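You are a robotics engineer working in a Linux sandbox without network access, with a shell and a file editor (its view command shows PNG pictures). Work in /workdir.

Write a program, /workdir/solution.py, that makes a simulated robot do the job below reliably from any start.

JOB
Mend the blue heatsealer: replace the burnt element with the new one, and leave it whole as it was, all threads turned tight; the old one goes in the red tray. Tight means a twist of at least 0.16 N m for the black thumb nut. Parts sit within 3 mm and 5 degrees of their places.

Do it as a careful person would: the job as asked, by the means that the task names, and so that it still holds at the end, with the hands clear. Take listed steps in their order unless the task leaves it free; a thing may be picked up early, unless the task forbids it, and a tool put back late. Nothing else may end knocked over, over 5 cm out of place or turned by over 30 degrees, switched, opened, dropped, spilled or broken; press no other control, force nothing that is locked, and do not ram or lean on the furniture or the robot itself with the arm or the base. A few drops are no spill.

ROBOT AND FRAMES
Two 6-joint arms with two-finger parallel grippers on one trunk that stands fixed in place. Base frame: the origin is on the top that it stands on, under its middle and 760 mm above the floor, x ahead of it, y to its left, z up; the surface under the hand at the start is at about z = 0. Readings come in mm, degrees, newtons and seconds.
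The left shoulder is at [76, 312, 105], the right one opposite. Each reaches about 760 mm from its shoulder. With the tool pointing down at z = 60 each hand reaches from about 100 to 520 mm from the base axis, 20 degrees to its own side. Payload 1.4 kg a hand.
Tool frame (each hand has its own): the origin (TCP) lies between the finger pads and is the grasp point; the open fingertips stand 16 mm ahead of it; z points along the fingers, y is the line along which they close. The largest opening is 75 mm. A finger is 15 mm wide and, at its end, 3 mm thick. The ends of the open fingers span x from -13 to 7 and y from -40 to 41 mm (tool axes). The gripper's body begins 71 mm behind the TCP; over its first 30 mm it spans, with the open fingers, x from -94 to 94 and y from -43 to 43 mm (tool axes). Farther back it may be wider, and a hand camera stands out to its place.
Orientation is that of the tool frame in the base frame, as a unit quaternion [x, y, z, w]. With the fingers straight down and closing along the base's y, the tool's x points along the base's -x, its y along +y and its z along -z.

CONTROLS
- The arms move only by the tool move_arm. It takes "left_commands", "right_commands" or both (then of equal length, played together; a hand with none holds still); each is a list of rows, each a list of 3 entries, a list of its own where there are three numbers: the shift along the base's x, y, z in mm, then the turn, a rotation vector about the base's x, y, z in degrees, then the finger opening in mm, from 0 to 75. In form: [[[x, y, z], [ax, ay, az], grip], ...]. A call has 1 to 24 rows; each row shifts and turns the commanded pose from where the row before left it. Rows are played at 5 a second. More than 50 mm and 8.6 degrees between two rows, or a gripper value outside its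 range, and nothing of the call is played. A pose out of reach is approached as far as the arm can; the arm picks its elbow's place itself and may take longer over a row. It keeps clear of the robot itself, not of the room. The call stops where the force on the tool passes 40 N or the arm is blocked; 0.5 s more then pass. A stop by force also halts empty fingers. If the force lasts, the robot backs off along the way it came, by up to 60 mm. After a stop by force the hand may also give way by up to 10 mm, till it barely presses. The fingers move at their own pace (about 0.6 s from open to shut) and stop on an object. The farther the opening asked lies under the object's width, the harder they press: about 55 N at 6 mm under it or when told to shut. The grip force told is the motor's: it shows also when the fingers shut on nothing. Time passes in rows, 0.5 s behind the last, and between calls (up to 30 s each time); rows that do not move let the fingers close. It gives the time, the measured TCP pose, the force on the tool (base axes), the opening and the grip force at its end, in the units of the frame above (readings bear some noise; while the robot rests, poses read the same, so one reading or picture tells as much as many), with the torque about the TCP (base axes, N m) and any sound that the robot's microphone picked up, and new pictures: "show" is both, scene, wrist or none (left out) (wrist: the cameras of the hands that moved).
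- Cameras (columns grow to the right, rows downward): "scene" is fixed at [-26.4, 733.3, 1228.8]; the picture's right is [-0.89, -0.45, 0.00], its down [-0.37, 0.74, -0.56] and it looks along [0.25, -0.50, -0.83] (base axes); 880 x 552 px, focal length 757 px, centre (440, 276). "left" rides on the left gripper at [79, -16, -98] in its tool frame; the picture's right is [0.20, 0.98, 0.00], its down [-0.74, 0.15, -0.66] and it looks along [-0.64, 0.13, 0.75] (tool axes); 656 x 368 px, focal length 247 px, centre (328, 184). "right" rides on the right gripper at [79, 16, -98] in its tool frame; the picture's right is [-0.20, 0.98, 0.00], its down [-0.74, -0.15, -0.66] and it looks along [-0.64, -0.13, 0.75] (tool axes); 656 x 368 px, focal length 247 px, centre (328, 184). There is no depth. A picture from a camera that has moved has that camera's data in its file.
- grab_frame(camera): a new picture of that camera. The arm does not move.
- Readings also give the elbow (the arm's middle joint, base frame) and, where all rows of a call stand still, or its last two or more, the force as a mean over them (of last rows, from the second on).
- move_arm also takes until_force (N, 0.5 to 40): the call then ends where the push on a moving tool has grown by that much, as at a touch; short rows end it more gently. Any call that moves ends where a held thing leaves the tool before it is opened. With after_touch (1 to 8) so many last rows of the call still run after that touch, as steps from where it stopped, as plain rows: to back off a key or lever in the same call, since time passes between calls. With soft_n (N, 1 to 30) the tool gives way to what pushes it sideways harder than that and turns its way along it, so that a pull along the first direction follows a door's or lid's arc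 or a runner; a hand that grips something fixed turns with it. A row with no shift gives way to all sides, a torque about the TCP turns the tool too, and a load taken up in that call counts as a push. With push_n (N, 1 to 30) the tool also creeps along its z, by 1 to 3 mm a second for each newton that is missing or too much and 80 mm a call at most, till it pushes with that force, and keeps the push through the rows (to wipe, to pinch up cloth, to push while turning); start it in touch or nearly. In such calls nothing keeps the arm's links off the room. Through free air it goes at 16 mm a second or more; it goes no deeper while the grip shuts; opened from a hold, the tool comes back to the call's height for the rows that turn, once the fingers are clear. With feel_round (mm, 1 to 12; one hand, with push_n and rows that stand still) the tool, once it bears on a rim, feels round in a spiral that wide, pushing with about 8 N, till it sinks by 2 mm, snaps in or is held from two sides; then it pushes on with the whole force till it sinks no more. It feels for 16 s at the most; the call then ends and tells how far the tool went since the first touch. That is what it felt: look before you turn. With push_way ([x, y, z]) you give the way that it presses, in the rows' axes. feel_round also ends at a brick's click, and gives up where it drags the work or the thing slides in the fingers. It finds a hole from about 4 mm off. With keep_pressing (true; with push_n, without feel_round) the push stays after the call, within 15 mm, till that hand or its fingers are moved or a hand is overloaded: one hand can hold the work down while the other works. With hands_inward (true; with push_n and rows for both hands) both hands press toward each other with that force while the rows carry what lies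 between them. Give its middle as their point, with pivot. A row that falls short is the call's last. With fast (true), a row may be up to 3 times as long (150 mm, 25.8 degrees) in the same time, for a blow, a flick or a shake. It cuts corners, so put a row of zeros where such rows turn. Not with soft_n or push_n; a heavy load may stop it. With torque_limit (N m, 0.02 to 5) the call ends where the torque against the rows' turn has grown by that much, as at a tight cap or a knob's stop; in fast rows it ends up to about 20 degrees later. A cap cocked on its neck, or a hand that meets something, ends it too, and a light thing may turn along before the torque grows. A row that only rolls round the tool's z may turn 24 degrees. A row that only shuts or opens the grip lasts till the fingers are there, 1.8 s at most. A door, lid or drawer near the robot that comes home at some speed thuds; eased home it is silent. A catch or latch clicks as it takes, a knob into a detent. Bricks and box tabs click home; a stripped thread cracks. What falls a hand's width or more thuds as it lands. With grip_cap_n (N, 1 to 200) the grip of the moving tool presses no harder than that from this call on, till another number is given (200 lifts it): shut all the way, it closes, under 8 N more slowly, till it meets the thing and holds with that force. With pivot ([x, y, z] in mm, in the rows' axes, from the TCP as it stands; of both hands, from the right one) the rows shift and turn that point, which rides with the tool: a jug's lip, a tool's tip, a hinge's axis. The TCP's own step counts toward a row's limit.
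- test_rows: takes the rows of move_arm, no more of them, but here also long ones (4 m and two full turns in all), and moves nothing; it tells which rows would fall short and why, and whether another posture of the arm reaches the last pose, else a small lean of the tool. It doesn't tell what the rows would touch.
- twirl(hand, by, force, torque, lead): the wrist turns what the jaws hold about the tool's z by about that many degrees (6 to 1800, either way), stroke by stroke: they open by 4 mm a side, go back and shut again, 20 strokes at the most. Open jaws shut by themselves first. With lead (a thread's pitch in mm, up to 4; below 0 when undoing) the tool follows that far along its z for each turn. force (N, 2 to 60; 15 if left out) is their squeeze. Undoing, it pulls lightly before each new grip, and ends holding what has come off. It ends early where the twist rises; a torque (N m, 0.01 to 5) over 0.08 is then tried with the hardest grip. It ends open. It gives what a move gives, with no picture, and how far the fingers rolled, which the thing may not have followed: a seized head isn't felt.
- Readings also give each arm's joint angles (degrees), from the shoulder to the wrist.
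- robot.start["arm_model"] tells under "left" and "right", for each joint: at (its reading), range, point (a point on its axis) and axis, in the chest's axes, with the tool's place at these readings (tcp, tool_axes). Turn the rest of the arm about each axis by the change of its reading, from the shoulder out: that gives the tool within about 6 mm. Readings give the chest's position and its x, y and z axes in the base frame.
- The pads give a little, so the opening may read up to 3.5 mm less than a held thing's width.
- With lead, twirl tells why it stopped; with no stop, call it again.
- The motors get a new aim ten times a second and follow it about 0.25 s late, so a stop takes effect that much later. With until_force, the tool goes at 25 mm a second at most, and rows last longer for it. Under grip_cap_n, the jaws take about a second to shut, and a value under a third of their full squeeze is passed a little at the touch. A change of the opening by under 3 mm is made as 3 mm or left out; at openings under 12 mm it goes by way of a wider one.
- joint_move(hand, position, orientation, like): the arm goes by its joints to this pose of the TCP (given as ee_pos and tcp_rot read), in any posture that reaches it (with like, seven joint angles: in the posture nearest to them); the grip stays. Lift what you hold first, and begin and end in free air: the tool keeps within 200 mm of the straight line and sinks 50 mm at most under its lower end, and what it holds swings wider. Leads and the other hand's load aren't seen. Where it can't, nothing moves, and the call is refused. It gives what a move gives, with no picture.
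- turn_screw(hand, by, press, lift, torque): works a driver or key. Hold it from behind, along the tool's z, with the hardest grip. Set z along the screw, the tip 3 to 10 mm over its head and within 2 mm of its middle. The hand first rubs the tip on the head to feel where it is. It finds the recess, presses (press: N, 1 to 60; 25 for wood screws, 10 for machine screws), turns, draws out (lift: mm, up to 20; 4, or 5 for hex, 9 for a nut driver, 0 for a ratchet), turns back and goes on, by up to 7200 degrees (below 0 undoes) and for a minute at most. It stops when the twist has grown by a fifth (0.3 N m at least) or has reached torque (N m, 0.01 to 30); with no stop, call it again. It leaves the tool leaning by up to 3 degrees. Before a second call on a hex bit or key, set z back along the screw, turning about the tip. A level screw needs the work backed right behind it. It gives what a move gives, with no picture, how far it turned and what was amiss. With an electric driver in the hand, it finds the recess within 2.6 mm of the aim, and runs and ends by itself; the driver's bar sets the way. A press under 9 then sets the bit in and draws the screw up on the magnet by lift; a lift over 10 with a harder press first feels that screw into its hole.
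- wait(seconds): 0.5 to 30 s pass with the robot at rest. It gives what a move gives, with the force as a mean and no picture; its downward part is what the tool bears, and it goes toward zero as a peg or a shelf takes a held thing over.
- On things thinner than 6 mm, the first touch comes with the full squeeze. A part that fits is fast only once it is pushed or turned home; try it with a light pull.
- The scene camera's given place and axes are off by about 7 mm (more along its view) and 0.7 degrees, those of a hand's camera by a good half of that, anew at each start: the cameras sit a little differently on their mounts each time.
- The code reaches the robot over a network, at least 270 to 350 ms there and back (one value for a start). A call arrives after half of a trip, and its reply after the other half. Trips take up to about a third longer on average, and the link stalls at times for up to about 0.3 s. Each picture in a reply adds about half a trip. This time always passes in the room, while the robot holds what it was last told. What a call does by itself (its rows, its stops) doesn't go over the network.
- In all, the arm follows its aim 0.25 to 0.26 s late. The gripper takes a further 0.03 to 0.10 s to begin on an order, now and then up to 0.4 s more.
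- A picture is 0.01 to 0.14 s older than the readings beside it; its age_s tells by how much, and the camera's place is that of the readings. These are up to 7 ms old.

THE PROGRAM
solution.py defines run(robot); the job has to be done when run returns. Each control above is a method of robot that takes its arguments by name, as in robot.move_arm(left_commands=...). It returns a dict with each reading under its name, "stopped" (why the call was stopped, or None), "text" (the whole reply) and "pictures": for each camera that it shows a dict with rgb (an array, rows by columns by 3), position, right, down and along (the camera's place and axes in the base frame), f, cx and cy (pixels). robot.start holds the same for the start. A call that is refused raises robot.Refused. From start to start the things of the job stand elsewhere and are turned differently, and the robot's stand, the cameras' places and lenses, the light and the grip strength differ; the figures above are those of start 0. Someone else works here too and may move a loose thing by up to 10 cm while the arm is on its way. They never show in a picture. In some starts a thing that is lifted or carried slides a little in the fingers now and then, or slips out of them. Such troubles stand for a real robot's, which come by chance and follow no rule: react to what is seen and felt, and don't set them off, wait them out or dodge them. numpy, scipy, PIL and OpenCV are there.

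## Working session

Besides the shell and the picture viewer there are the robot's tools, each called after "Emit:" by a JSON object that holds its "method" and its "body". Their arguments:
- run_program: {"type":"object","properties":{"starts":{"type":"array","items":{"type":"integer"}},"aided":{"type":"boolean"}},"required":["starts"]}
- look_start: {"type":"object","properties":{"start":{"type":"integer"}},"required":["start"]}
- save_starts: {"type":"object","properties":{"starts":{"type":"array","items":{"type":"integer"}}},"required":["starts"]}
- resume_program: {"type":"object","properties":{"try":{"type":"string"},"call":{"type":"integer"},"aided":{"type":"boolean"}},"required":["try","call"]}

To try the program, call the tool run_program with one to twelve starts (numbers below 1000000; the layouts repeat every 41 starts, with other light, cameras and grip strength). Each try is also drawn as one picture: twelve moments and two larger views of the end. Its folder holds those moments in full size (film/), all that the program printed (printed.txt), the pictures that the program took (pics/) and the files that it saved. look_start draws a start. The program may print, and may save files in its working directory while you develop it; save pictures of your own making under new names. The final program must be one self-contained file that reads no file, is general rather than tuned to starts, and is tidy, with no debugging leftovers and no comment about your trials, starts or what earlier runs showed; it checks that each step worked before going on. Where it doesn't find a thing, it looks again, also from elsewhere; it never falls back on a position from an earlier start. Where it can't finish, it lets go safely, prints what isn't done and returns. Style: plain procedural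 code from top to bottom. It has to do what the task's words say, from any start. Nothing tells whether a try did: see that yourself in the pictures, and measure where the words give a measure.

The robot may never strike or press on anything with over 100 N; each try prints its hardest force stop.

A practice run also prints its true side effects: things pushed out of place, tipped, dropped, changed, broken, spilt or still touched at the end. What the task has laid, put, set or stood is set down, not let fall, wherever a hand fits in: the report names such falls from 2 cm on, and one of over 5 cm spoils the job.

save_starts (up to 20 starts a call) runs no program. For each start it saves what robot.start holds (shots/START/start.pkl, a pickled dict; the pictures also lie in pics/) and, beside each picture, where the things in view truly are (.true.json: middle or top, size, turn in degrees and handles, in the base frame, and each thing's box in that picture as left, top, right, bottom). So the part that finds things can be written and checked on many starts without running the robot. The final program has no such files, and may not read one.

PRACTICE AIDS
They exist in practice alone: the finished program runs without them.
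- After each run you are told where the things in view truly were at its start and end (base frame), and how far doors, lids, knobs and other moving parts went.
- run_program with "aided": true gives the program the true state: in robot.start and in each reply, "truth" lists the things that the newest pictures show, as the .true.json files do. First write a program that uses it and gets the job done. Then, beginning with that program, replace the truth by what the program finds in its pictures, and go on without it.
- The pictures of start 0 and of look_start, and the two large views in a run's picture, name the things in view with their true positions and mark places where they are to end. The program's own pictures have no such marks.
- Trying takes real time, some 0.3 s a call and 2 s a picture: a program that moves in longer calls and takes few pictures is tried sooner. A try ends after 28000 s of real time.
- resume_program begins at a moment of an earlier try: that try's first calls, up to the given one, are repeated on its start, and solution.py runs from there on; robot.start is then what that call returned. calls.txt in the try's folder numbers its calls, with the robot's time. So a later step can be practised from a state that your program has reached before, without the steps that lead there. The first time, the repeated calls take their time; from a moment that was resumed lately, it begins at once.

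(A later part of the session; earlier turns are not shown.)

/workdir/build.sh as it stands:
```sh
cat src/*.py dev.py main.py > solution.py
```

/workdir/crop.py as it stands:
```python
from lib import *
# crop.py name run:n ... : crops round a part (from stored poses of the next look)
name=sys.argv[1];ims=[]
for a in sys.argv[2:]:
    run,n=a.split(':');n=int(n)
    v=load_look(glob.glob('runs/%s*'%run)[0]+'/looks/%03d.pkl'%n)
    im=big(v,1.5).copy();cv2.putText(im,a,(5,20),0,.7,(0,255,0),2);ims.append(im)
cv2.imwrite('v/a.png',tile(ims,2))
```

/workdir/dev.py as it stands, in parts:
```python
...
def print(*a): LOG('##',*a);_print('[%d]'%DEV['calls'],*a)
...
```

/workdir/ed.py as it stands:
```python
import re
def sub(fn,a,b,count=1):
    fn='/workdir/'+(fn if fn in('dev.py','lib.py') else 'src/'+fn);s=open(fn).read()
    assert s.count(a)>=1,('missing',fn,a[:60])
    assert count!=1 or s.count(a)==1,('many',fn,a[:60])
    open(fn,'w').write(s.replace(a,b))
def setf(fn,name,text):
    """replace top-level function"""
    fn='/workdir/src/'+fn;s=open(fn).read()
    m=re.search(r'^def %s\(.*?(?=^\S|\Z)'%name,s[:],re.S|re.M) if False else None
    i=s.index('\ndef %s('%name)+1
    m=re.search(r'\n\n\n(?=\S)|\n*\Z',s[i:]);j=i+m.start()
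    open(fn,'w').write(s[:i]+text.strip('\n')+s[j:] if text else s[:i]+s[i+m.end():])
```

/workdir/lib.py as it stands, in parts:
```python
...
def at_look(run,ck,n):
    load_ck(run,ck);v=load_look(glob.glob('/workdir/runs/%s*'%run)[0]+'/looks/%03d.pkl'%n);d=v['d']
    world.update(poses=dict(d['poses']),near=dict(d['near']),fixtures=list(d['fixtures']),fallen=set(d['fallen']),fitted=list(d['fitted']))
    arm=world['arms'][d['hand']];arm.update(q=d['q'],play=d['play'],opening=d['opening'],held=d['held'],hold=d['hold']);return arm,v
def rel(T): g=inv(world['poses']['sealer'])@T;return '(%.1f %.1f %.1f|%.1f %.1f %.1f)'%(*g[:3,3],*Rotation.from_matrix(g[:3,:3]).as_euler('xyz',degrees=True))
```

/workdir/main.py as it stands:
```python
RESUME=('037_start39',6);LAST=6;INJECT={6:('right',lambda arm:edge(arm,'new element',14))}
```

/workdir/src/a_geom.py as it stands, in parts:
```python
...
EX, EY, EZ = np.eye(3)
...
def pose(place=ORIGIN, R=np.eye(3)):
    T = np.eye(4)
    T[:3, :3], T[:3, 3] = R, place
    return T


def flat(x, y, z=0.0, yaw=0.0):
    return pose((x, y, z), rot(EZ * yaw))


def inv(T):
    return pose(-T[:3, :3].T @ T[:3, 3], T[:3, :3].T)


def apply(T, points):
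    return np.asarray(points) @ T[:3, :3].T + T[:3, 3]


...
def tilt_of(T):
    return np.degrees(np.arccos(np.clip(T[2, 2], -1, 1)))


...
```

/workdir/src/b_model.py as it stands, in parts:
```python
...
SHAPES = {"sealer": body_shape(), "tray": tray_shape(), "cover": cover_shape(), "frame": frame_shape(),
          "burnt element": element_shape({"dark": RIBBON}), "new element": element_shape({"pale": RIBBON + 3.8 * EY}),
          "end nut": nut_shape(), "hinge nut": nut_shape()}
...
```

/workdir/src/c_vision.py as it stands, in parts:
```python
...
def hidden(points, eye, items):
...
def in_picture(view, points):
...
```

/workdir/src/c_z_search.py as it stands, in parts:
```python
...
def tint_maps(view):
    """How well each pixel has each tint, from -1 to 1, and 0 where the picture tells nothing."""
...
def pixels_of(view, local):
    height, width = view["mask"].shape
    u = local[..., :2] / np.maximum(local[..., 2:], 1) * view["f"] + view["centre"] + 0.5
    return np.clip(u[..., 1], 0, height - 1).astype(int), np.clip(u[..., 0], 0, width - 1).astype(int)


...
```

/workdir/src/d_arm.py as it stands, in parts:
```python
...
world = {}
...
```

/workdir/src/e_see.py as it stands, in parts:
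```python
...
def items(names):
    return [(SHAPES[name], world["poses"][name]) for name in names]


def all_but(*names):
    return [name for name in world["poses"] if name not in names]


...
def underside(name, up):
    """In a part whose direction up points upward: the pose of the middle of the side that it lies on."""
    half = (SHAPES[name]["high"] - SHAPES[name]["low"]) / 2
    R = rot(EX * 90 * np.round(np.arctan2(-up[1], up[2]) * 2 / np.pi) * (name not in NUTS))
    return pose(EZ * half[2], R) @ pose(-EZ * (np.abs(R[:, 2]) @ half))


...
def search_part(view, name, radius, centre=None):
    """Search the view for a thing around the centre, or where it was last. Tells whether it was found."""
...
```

Emit:
{"method": "resume_program", "body": {"try": "037_start39", "call": 240, "aided": true}}

```text
start 39: the program ran to its end; ended at 629 s after 76 calls; force stops 0; side effects: none; picture: runs/043_start39/film.png
truly, at the start (base frame, mm): element middle [260.0, -130.0, 18.0], turned -90.0 degrees; brown element cover middle [400.0, 38.0, 65.0], turned -90.0 degrees; clamp frame middle [400.0, 38.0, 68.0], turned -90.0 degrees; black thumb nut middle [400.0, 152.0, 73.0], turned -90.0 degrees; black thumb nut middle [400.0, -76.0, 73.0], turned -90.0 degrees; burnt element middle [400.0, 38.0, 64.0], turned -90.0 degrees; scrap tray top [440.0, -270.0, 4.0], turned 0.0 degrees; red tray middle [440.0, -270.0, 11.0], turned 0.0 degrees; blue heatsealer middle [394.0, 154.0, 167.0], turned -90.0 degrees; leaflet middle [655.0, 19.0, 133.0], turned -89.0 degrees; filled white mailer middle [427.0, 841.0, 23.0], turned 90.0 degrees
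truly, at the end (base frame, mm): element middle [400.0, 38.0, 64.0], turned -90.0 degrees; brown element cover middle [300.0, 78.0, 5.0], turned -90.0 degrees; clamp frame middle [233.0, 132.0, 6.0], turned -90.0 degrees; black thumb nut middle [305.0, 224.0, 8.0], turned -89.0 degrees; black thumb nut middle [390.0, -152.0, 8.0], turned -10.0 degrees; burnt element middle [440.0, -270.0, 8.0], turned -180.0 degrees; blue heatsealer middle [394.0, 153.0, 167.0], turned -90.0 degrees; leaflet middle [655.0, 19.0, 133.0], turned -89.0 degrees; red tray middle [440.0, -270.0, 11.0], turned 0.0 degrees; filled white mailer middle [427.0, 841.0, 23.0], turned 90.0 degrees
[316] ALL DONE
```

```bash
cd /workdir && grep -vE "creep|look " runs/043_start39/log.txt | cut -c1-220
```

```text
[240|0]   grip new element x -45 pitch 20 at (-167.4 140.2 13.7|-0.0 0.1 0.0)
[240|0]   plan 4
[242|509]     check new element True 0.86 n162 (-167.4 139.9 14.0|-0.1 0.0 -0.0) [([260.0, -130.0, 18.0], -90.0, 0)]
[244|512]     check new element True 0.93 n182 (-168.1 140.2 14.1|-0.2 0.1 -0.1) [([260.0, -130.0, 18.0], -90.0, 0)]
[248|518]     held new element 0.92 n91 (-168.8 140.0 21.8|0.1 0.2 -0.3) slid [ 0.1 -0.3  0.4 -0.1  0.   0.1] [([260.0, -131.0, 25.0], -90.0, 0)]
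[248|518]   took new element opening 10.8 {6 calls}
[253|526]    TRUTH moved element [260.0, -131.0, 25.0] [244.0, -130.0, 18.0] -90.0
[253|526]     check new element True 0.88 n165 (-167.5 155.9 14.5|0.1 0.1 0.2) [([244.0, -130.0, 18.0], -90.0, 0)]
[253|526]   released {3 calls}
[253|526] INJECT done [([244.0, -130.0, 18.0], -90.0, 0)]
[253|526] ===== fit the new element
[253|526]   plan 4
[255|531]     SEARCH new element (-167.3 155.8 22.1|179.8 -0.0 0.3) [([244.0, -130.0, 18.0], -90.0, 0)] {6s cpu}
[257|541]     SEARCH new element (-167.4 155.2 21.0|-179.9 0.1 0.2) [([244.0, -130.0, 18.0], -90.0, 0)] {6s cpu}
[257|541]   grip new element x -45 pitch 160 at (-167.4 155.2 21.0|-179.9 0.1 0.2)
[257|541]   plan 4
[259|555]     side new element (-167.3 155.8 13.9|-0.0 -0.1 0.3)
[259|555]     check new element True 0.91 n167 (-167.4 155.8 14.0|-0.2 -0.1 0.3) [([244.0, -130.0, 18.0], -90.0, 0)]
[259|555]   grip new element x -45 pitch 20 at (-167.4 155.8 14.0|-0.2 -0.1 0.3)
[261|558]     side new element (-167.3 155.7 14.1|-0.2 -0.1 0.3)
[261|558]     check new element True 0.87 n164 (-167.4 155.7 14.1|-0.3 0.0 0.3) [([244.0, -130.0, 18.0], -90.0, 0)]
[263|561]     check new element True 0.89 n172 (-167.6 155.9 14.2|-0.3 -0.1 0.2) [([244.0, -130.0, 18.0], -90.0, 0)]
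[271|571]     held new element 0.91 n90 (-166.6 156.8 23.8|-0.3 -0.2 0.9) slid [ 0.5 -0.2  0.6  0.1  0.   0.3] [([243.0, -129.0, 27.0], -89.0, 0)]
[271|571]   took new element opening 10.8 {10 calls}
[273|579]   carried to (0.0 0.0 78.0|0.0 0.0 0.0) at (0.8 0.3 86.9|0.1 -0.0 0.2) {2 calls}
[275|581]     held new element 0.93 n93 (-0.1 1.3 76.9|-0.0 -1.5 -0.1) slid [ 0.1 -0.2 -0.1 -0.  -0.  -0.2] [([399.0, 38.0, 81.0], -90.0, 1)]
[282|589]     held new element 0.91 n91 (-0.3 0.1 77.1|0.0 -2.2 -0.2) slid [-0.1  0.   0.2 -0.1  0.  -0.1] [([400.0, 38.0, 81.0], -90.0, 2)]
[295|604]     held new element 0.92 n92 (-0.1 -0.0 69.8|-0.1 -2.2 -0.1) slid [ 0.3 -0.1 -0.4 -0.1  0.  -0. ] [([400.0, 37.0, 74.0], -90.0, 2)]
[295|604]   sink (6.5, 13.5) True {8 calls}
[305|615]     held new element 0.95 n95 (0.1 0.7 64.0|0.1 0.4 0.1) slid [-0.1  0.1  0.2 -0.   0.  -0. ] [([399.0, 38.0, 68.0], -90.0, 1)]
[305|615]   sink (6.5, 6.5) True {10 calls}
[313|624]     held new element 0.91 n92 (0.1 0.0 60.5|0.1 -0.0 0.0) slid [-0.2  0.   0.2  0.   0.  -0. ] [([400.0, 38.0, 64.0], -90.0, 0)]
[313|624]   sink (0.0, 0.0) True {8 calls}
[316|629]     check new element True 0.86 n166 (0.6 -0.0 60.1|-0.0 -0.0 0.1) [([400.0, 38.0, 64.0], -90.0, 0)]
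[316|629]   released {3 calls}
[316|629] ## ALL DONE
```

```bash
cd /workdir && echo "RESUME=('037_start39',6);LAST=6;INJECT={6:('right',lambda arm:edge(arm,'new element',18))}" > main.py; sh build.sh
```

```text
(no output)
```

Emit:
{"method": "resume_program", "body": {"try": "037_start39", "call": 240, "aided": true}}

```text
start 39: the program ran to its end; ended at 1201 s after 224 calls; force stops 0; side effects: none; picture: runs/044_start39/film.png
truly, at the start (base frame, mm): element middle [260.0, -130.0, 18.0], turned -90.0 degrees; brown element cover middle [400.0, 38.0, 65.0], turned -90.0 degrees; clamp frame middle [400.0, 38.0, 68.0], turned -90.0 degrees; black thumb nut middle [400.0, 152.0, 73.0], turned -90.0 degrees; black thumb nut middle [400.0, -76.0, 73.0], turned -90.0 degrees; burnt element middle [400.0, 38.0, 64.0], turned -90.0 degrees; scrap tray top [440.0, -270.0, 4.0], turned 0.0 degrees; red tray middle [440.0, -270.0, 11.0], turned 0.0 degrees; blue heatsealer middle [394.0, 154.0, 167.0], turned -90.0 degrees; leaflet middle [655.0, 19.0, 133.0], turned -89.0 degrees; filled white mailer middle [427.0, 841.0, 23.0], turned 90.0 degrees
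truly, at the end (base frame, mm): element middle [400.0, 38.0, 64.0], turned 90.0 degrees; brown element cover middle [300.0, 78.0, 5.0], turned -90.0 degrees; clamp frame middle [233.0, 132.0, 6.0], turned -90.0 degrees; black thumb nut middle [305.0, 224.0, 8.0], turned -89.0 degrees; black thumb nut middle [390.0, -152.0, 8.0], turned -10.0 degrees; burnt element middle [440.0, -270.0, 8.0], turned -180.0 degrees; blue heatsealer middle [394.0, 153.0, 167.0], turned -90.0 degrees; leaflet middle [655.0, 19.0, 133.0], turned -89.0 degrees; red tray middle [440.0, -270.0, 11.0], turned 0.0 degrees; filled white mailer middle [427.0, 841.0, 23.0], turned 90.0 degrees
[263] trouble: the new element is not where it was
[317] trouble: the new element is nowhere to be seen
[361] trouble: the new element has to be gripped anew
[382] trouble: the new element has to be gripped anew
[464] ALL DONE
```

```bash
cd /workdir && grep -vE "creep|look " runs/044_start39/log.txt | cut -c1-220
```

```text
[240|0]   grip new element x -45 pitch 20 at (-167.4 140.2 13.7|-0.0 0.1 0.0)
[240|0]   plan 4
[242|509]     check new element True 0.88 n164 (-167.7 139.9 14.0|-0.2 0.1 -0.0) [([260.0, -130.0, 18.0], -90.0, 0)]
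[244|512]     check new element True 0.91 n173 (-167.9 140.3 14.2|-0.3 0.0 -0.1) [([260.0, -130.0, 18.0], -90.0, 0)]
[248|518]     held new element 0.90 n90 (-167.5 140.4 23.5|-0.1 -0.1 0.1) slid [ 0.  -0.3  0.7 -0.   0.   0.1] [([260.0, -129.0, 27.0], -90.0, 1)]
[248|518]   took new element opening 10.8 {6 calls}
[253|525]    TRUTH moved element [260.0, -129.0, 27.0] [234.0, -130.0, 6.0] -90.0
[253|525]     check new element False 0.52 n98 (-162.3 157.5 15.5|0.3 0.9 -0.0) [([234.0, -130.0, 6.0], -90.0, 90)]
[253|525]     check new element False 0.54 n80 (-182.5 157.5 15.3|0.3 -2.7 0.4) [([234.0, -130.0, 6.0], -90.0, 90)]
[253|525]     SEARCH new element None [([234.0, -130.0, 6.0], -90.0, 90)]
[253|525] inject: the new element did not stay where it was put
[253|525] INJECT done [([234.0, -130.0, 6.0], -90.0, 90)]
[253|525] ===== fit the new element
[253|525]   plan 4
[255|533]     SEARCH new element None [([234.0, -130.0, 6.0], -90.0, 90)] {7s cpu}
[257|544]     SEARCH new element (-157.1 169.2 5.5|87.0 5.0 0.1) [([234.0, -130.0, 6.0], -90.0, 90)] {6s cpu}
[259|554]     SEARCH new element (-168.4 161.8 5.5|90.3 0.0 -179.8) [([234.0, -130.0, 6.0], -90.0, 90)] {6s cpu}
[259|554]   grip new element x -45 pitch 90 at (-168.4 161.8 5.5|-90.3 -0.0 0.2)
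[261|565]     side new element (-167.8 162.3 6.3|-90.4 -0.0 0.1)
[261|565]     check new element True 0.94 n92 (-168.2 162.4 6.8|-90.4 0.1 0.1) [([234.0, -130.0, 6.0], -90.0, 90)]
[263|568]     check new element False 0.97 n118 (-168.6 162.8 6.8|-90.0 -0.0 0.1) [([234.0, -130.0, 6.0], -90.0, 90)]
[263|568]     check new element False 0.93 n117 (-168.7 162.9 6.8|-89.4 0.0 0.1) [([234.0, -130.0, 6.0], -90.0, 90)]
[263|568]     SEARCH new element (-168.7 162.8 6.7|90.1 -0.1 -180.0) [([234.0, -130.0, 6.0], -90.0, 90)] {6s cpu}
[263|568] ## trouble: the new element is not where it was
[265|578]   grip new element x -45 pitch 90 at (-168.7 162.8 6.7|-90.1 0.1 0.0)
[267|581]     side new element (-168.5 162.5 6.8|-90.1 0.2 0.1)
[267|581]     check new element False 0.97 n112 (-168.6 162.5 7.0|-90.0 0.2 0.1) [([234.0, -130.0, 6.0], -90.0, 90)]
[267|581]     check new element False 0.94 n107 (-170.1 162.0 4.6|-91.1 2.9 -0.4) [([234.0, -130.0, 6.0], -90.0, 90)]
[267|581]     SEARCH new element None [([234.0, -130.0, 6.0], -90.0, 90)] {6s cpu}
[267|581]   plan 4
[269|593]     SEARCH new element None [([234.0, -130.0, 6.0], -90.0, 90)] {6s cpu}
[271|603]     SEARCH new element (-153.9 169.3 4.7|85.8 2.4 0.1) [([234.0, -130.0, 6.0], -90.0, 90)] {6s cpu}
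[273|612]     SEARCH new element None [([234.0, -130.0, 6.0], -90.0, 90)] {6s cpu}
[275|623]     SEARCH new element (-184.2 154.4 20.1|89.9 -0.1 -179.9) [([234.0, -130.0, 6.0], -90.0, 90)] {6s cpu}
[277|636]     SEARCH new element None [([234.0, -130.0, 6.0], -90.0, 90)] {7s cpu}
[279|646]     SEARCH new element None [([234.0, -130.0, 6.0], -90.0, 90)] {6s cpu}
[281|656]     SEARCH new element None [([234.0, -130.0, 6.0], -90.0, 90)] {7s cpu}
[283|665]     SEARCH new element None [([234.0, -130.0, 6.0], -90.0, 90)] {6s cpu}
[285|675]     SEARCH new element None [([234.0, -130.0, 6.0], -90.0, 90)] {6s cpu}
[287|685]     SEARCH new element None [([234.0, -130.0, 6.0], -90.0, 90)] {7s cpu}
[289|696]     SEARCH new element None [([234.0, -130.0, 6.0], -90.0, 90)] {6s cpu}
[291|706]     SEARCH new element None [([234.0, -130.0, 6.0], -90.0, 90)] {6s cpu}
[293|717]     SEARCH new element None [([234.0, -130.0, 6.0], -90.0, 90)] {6s cpu}
[295|727]     SEARCH new element None [([234.0, -130.0, 6.0], -90.0, 90)] {6s cpu}
[297|736]     SEARCH new element None [([234.0, -130.0, 6.0], -90.0, 90)] {7s cpu}
[299|746]     SEARCH new element None [([234.0, -130.0, 6.0], -90.0, 90)] {6s cpu}
[301|757]     SEARCH new element None [([234.0, -130.0, 6.0], -90.0, 90)] {7s cpu}
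[303|769]     SEARCH new element None [([234.0, -130.0, 6.0], -90.0, 90)] {7s cpu}
[305|782]     SEARCH new element None [([234.0, -130.0, 6.0], -90.0, 90)] {6s cpu}
[307|794]     SEARCH new element None [([234.0, -130.0, 6.0], -90.0, 90)] {6s cpu}
[309|807]     SEARCH new element None [([234.0, -130.0, 6.0], -90.0, 90)] {6s cpu}
[311|818]     SEARCH new element None [([234.0, -130.0, 6.0], -90.0, 90)] {7s cpu}
[313|831]     SEARCH new element None [([234.0, -130.0, 6.0], -90.0, 90)] {6s cpu}
[315|840]     SEARCH new element None [([234.0, -130.0, 6.0], -90.0, 90)] {6s cpu}
[317|850]     SEARCH new element None [([234.0, -130.0, 6.0], -90.0, 90)] {5s cpu}
[317|850] ## trouble: the new element is nowhere to be seen
[319|861]     SEARCH new element None [([234.0, -130.0, 6.0], -90.0, 90)] {7s cpu}
[321|872]     SEARCH new element None [([234.0, -130.0, 6.0], -90.0, 90)] {6s cpu}
[323|883]     SEARCH new element None [([234.0, -130.0, 6.0], -90.0, 90)] {7s cpu}
[325|893]     SEARCH new element (-135.5 150.0 7.2|-179.7 -0.3 -179.4) [([234.0, -130.0, 6.0], -90.0, 90)] {6s cpu}
[327|903]     SEARCH new element None [([234.0, -130.0, 6.0], -90.0, 90)] {6s cpu}
[329|914]     SEARCH new element None [([234.0, -130.0, 6.0], -90.0, 90)] {6s cpu}
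[331|923]     SEARCH new element None [([234.0, -130.0, 6.0], -90.0, 90)] {6s cpu}
[333|932]     SEARCH new element None [([234.0, -130.0, 6.0], -90.0, 90)] {6s cpu}
[335|942]     SEARCH new element None [([234.0, -130.0, 6.0], -90.0, 90)] {6s cpu}
[337|952]     SEARCH new element (-172.9 171.6 20.0|90.9 -0.2 179.9) [([234.0, -130.0, 6.0], -90.0, 90)] {6s cpu}
[339|962]     SEARCH new element None [([234.0, -130.0, 6.0], -90.0, 90)] {6s cpu}
[341|973]     SEARCH new element (-183.4 172.5 20.3|90.2 -0.2 0.2) [([234.0, -130.0, 6.0], -90.0, 90)] {6s cpu}
[341|973]   grip new element x -45 pitch 90 at (-183.4 172.5 20.3|90.2 -0.2 0.2)
[343|983]     side new element (-176.1 172.4 20.5|90.2 0.5 -0.0)
[343|983]     check new element True 0.77 n98 (-175.8 172.0 18.8|90.3 1.2 -0.2) [([234.0, -130.0, 6.0], -90.0, 90)]
[343|983]   grip new element x -45 pitch 90 at (-175.8 172.0 18.8|90.3 1.2 -0.2)
[345|987]     side new element (-174.8 171.8 18.5|90.6 1.3 -0.2)
[345|987]     check new element True 0.75 n95 (-174.1 171.4 16.3|90.9 1.7 -0.3) [([234.0, -130.0, 6.0], -90.0, 90)]
[347|989]     check new element True 0.73 n95 (-173.7 171.4 14.4|91.3 1.2 -0.0) [([234.0, -130.0, 6.0], -90.0, 90)]
[361|1007]     held new element 0.90 n43 (-171.3 171.8 13.9|89.9 -0.2 -0.2) slid [ 3.5 -0.3  0.   0.2  0.   0.1] [([232.0, -132.0, 11.0], -90.0, 89)]
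[361|1007]   took new element opening 6.5 {16 calls}
[361|1007] ## trouble: the new element has to be gripped anew
[363|1021]   carried to (-380.0 85.0 4.3|42.0 0.0 -90.0) at (-380.7 86.5 15.4|42.8 0.8 -90.2) {2 calls}
[364|1022]     held new element 0.75 n36 (-380.8 86.5 15.4|43.2 0.8 -90.2) slid [ 0.1 -0.   0.   0.4 -0.  -0. ] [([316.0, -346.0, 17.0], -180.0, 136)]
[370|1031]    TRUTH moved element [316.0, -346.0, 17.0] [317.0, -344.0, 4.0] 180.0
[370|1031]     check new element True 1.00 n55 (-382.7 85.3 3.1|41.1 -0.2 -89.7) [([317.0, -344.0, 4.0], 180.0, 180)]
[370|1031]   released {4 calls}
[370|1031]   grip new element x -45 pitch 26 at (-382.7 85.3 3.1|41.1 -0.2 -89.7)
[370|1031]   plan 4
[372|1038]     side new element (-384.3 86.0 11.3|-139.5 0.4 -90.3)
[372|1038]     check new element False 0.68 n124 (-384.4 86.8 12.6|-141.0 1.0 -90.2) [([317.0, -344.0, 4.0], 180.0, 180)]
[372|1038]     check new element False 0.71 n117 (-384.0 87.4 11.2|-144.4 2.5 -89.8) [([317.0, -344.0, 4.0], 180.0, 180)]
[372|1038]     SEARCH new element (-383.0 83.5 7.8|-179.9 0.1 89.7) [([317.0, -344.0, 4.0], 180.0, 180)] {6s cpu}
[372|1038]   grip new element x -45 pitch 160 at (-383.0 83.5 7.8|179.9 -0.1 -90.3)
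[374|1049]     side new element (-382.1 83.6 8.3|179.7 0.1 -90.3)
[374|1049]     check new element True 0.94 n117 (-382.1 83.8 8.6|179.6 0.2 -90.3) [([317.0, -344.0, 4.0], 180.0, 180)]
[376|1052]     check new element True 0.96 n131 (-382.2 84.0 8.3|179.6 0.2 -90.4) [([317.0, -344.0, 4.0], 180.0, 180)]
[382|1060]     held new element 0.89 n66 (-382.7 85.2 17.2|179.8 -0.1 -90.6) slid [-0.3  0.2 -1.3 -0.   0.   0.1] [([315.0, -345.0, 12.0], 179.0, 180)]
[382|1060]   took new element opening 10.8 {8 calls}
[382|1060] ## trouble: the new element has to be gripped anew
[384|1072]   carried to (-170.0 185.0 7.4|180.0 0.0 0.0) at (-170.8 185.0 18.6|-179.8 0.4 -0.2) {2 calls}
[385|1073]     held new element 0.97 n73 (-170.6 185.2 18.0|-179.5 0.4 -0.0) slid [ 0.3  0.1  0.3  0.3 -0.  -0.2] [([215.0, -133.0, 13.0], -90.0, 179)]
[390|1081]     check new element True 0.96 n122 (-168.4 183.3 7.6|179.8 -0.2 -0.1) []
[390|1081]   released {3 calls}
[390|1081]   grip new element x -45 pitch 160 at (-168.4 183.3 7.6|179.8 -0.2 -0.1)
[392|1085]     side new element (-168.5 183.3 7.5|179.7 -0.2 -0.1)
[392|1085]     check new element True 0.91 n121 (-168.4 183.3 7.5|179.7 -0.2 -0.1) []
[396|1092]     check new element True 1.00 n60 (-168.9 183.8 7.4|179.7 -0.1 -0.3) []
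[401|1098]     held new element 0.92 n39 (-166.3 181.3 11.6|179.9 -0.6 -0.2) slid [-0.4  0.8 -0.3  0.1 -0.  -0.2] [([219.0, -128.0, 7.0], -90.0, 179)]
[401|1098]   took new element opening 11.1 {7 calls}
[411|1128]    TRUTH moved element [219.0, -128.0, 7.0] [218.0, -146.0, 4.0] 90.0
[411|1128]     check new element True 0.94 n131 (-188.0 182.1 2.0|0.2 1.0 -0.2) [([218.0, -146.0, 4.0], 90.0, 0)]
[411|1128]   released {3 calls}
[411|1128]   TURNED True (-188.0 182.1 2.0|0.2 1.0 -0.2) {19 calls}
[411|1128]   grip new element x -45 pitch 20 at (-188.0 182.1 2.0|0.2 1.0 -0.2)
[411|1128]   plan 4
[413|1133]     side new element (-184.4 181.9 1.5|0.6 0.4 -0.2)
[413|1133]     check new element True 0.95 n180 (-184.0 181.9 1.1|0.7 0.3 -0.1) [([218.0, -146.0, 4.0], 90.0, 0)]
[415|1136]     check new element True 0.93 n178 (-183.9 182.1 0.6|0.7 0.1 -0.2) [([218.0, -146.0, 4.0], 90.0, 0)]
[421|1144]     held new element 0.93 n92 (-184.3 181.9 9.2|-0.3 -0.1 0.1) slid [ 0.  -0.4  0.  -0.1  0.   0.2] [([218.0, -147.0, 12.0], 90.0, 0)]
[421|1144]   took new element opening 10.8 {8 calls}
[423|1153]   carried to (0.0 0.0 78.0|0.0 0.0 0.0) at (-3.0 -0.8 88.1|-0.1 0.1 0.2) {2 calls}
[425|1156]     held new element 0.90 n91 (-2.7 0.1 77.0|0.6 -1.5 -0.1) slid [-0.   0.   0.1  0.   0.   0. ] [([400.0, 35.0, 80.0], 90.0, 1)]
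[432|1164]     held new element 0.91 n91 (-0.8 -1.0 77.0|-0.3 -2.1 0.0) slid [ 0.1 -0.  -0.2 -0.1  0.   0. ] [([401.0, 36.0, 81.0], 90.0, 2)]
[446|1179]     held new element 0.91 n92 (-0.3 0.3 69.5|-0.0 -2.3 0.1) slid [-0.2  0.   0.2 -0.   0.  -0. ] [([400.0, 37.0, 73.0], 90.0, 2)]
[446|1179]   sink (6.5, 13.5) True {7 calls}
[454|1188]     held new element 0.91 n92 (-0.4 -0.0 66.0|0.0 -0.1 -0.2) slid [-0.   0.   0.   0.1  0.  -0. ] [([400.0, 37.0, 69.0], 90.0, 1)]
[454|1188]   sink (6.5, 6.5) True {8 calls}
[461|1196]     held new element 0.89 n90 (-0.6 -0.2 61.6|-0.1 -0.0 -0.0) slid [-0.4  0.2  0.7  0.   0.   0. ] [([400.0, 38.0, 64.0], 90.0, 0)]
[461|1196]   sink (0.0, 0.0) True {7 calls}
[464|1201]     check new element True 0.90 n168 (-0.5 -0.3 61.0|0.0 -0.0 -0.1) [([400.0, 38.0, 64.0], 90.0, 0)]
[464|1201]   released {3 calls}
[464|1201] ## ALL DONE
```

```bash
cd /workdir && grep -E "look " runs/044_start39/log.txt | sed -n 4,12p | cut -c1-100; python crop.py x 044:46 044:47 044:50 044:51
```

```text
[253|525]   look 46 sealer sp 1.9 [ 0.   0.3  0.  -0.1 -0.   0.1] 1.00 n137
[253|525] == checkpoint 6 call 253 look 46
[255|533]   look 47 sealer sp 2.0 [-0.2  0.2  0.4 -0.  -0.1  0. ] 0.96 n217
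[257|544]   look 48 sealer sp 1.9 [ 0.1 -0.2 -0.1 -0.  -0.1  0. ] 0.86 n167
[259|554]   look 49 sealer sp 1.9 [ 0.1  0.  -0.   0.   0.2  0.2] 0.91 n189
[261|565]   look 50 sealer sp 1.8 [ 0.1  0.1  0.3 -0.  -0.   0.1] 0.95 n135
[263|568]   look 51 sealer sp 1.8 [ 0.4 -0.   0.3  0.  -0.1  0. ] 0.97 n131
[267|581]   look 52 sealer sp 1.7 [ 0.2 -0.5  0.1 -0.1 -0.1 -0.1] 0.95 n145
[269|593]   look 53 sealer sp 1.9 [0.1 0.3 0.  0.1 0.  0. ] 0.95 n214
```

View /workdir/v/a.png

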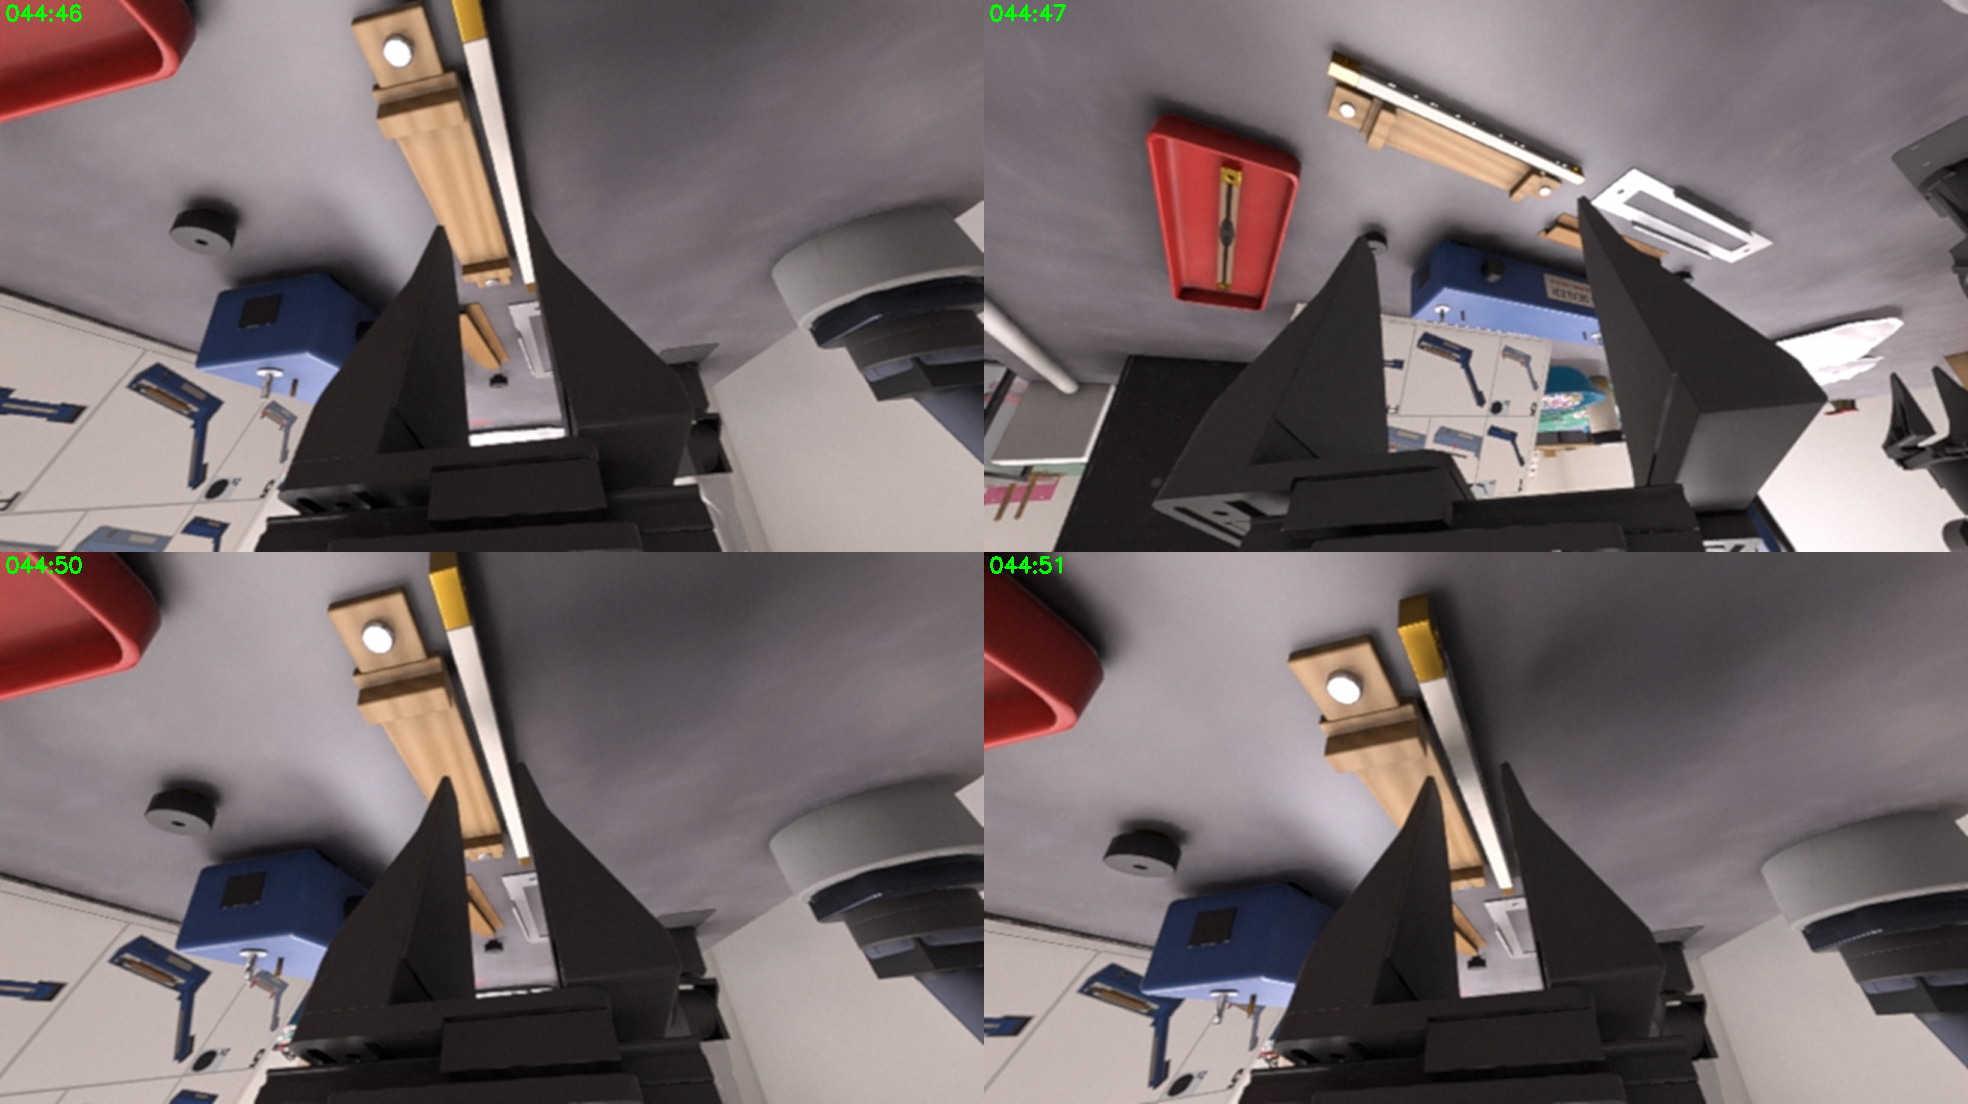

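```bash
cd /workdir && python - <<'EOF'
from ed import *
setf('e_see.py','seen_tints','''def marks_at(name, T):
    """The marks of a part at pose T. A toppled element has those of its body on the face that is up."""
    form = SHAPES[name]
    if "element" not in name or tilt_of(T) < 60:
        return {tint: apply(T, marks) for tint, marks in form["marks"].items()}
    side = underside(name, T[2, :3])
    top = T @ side @ pose(EZ * (np.abs(side[:3, 2]) @ (form["high"] - form["low"])))
    return {tint: apply(top, marks * EX) for tint, marks in form["marks"].items() if tint != "dark"}


def seen_tints(view, name, T):
    """For each tint of the part, how well those of its marks that nothing hides have it."""
    values = {}
    for tint, points in marks_at(name, T).items():
        seen = in_picture(view, points) & ~hidden(points + 3 * EZ, view["pose"][:3, 3], items(all_but(name)))
        values[tint] = np.r_[0, tint_maps(view)[tint][pixels_of(view, apply(inv(view["pose"]), points[seen]))]]
    return values
''')
EOF
cat > t55.py <<'EOF'
from lib import *
import lib
for n in list(range(46,58))+[79,80,81,82]:
    arm,v=at_look('044','6',n);world['refuted']=[];world['fallen'].add('new element');world['poses'].pop('new element',None)
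    world['near']['new element']=world['poses']['sealer']@flat(-168,160,0)
    r=search_part(v,'new element',130)
    print(n,r,rel(world['poses']['new element']) if r else '', {k:round(x.mean(),2) for k,x in seen_tints(v,'new element',world['poses']['new element']).items()} if r else '')
EOF
python t55.py
```

```text
46 False  
47 False  
48 False  
49 False  
50 True (-167.4 162.4 6.2|89.6 0.1 -179.8) {'pale': np.float32(0.89), 'warm': np.float32(0.89)}
51 True (-168.1 169.7 5.9|90.1 0.3 -0.0) {'pale': np.float32(0.89), 'warm': np.float32(0.44)}
52 True (-167.3 161.9 5.5|90.9 0.0 -179.9) {'pale': np.float32(0.89), 'warm': np.float32(0.89)}
53 False  
54 True (-159.9 162.1 10.4|91.7 -5.8 180.0) {'pale': np.float32(0.89), 'warm': np.float32(0.0)}
55 False  
56 True (-168.3 162.6 6.2|89.8 -0.0 -179.8) {'pale': np.float32(0.88), 'warm': np.float32(0.8)}
57 True (-167.4 169.4 5.0|89.4 0.1 0.0) {'pale': np.float32(0.89), 'warm': np.float32(0.0)}
79 True (-167.8 169.0 5.5|88.7 -0.2 0.2) {'pale': np.float32(0.89), 'warm': np.float32(0.89)}
80 True (-167.7 169.9 6.2|90.3 0.2 0.0) {'pale': np.float32(0.89), 'warm': np.float32(0.0)}
81 False  
82 True (-168.3 163.0 6.8|89.8 0.1 -179.9) {'pale': np.float32(0.89), 'warm': np.float32(0.0)}
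```

```bash
cd /workdir && echo "RESUME=None;LAST=99;INJECT={}" > main.py; echo "CAP=2600" >> main.py; sh build.sh
```

```text
(no output)
```

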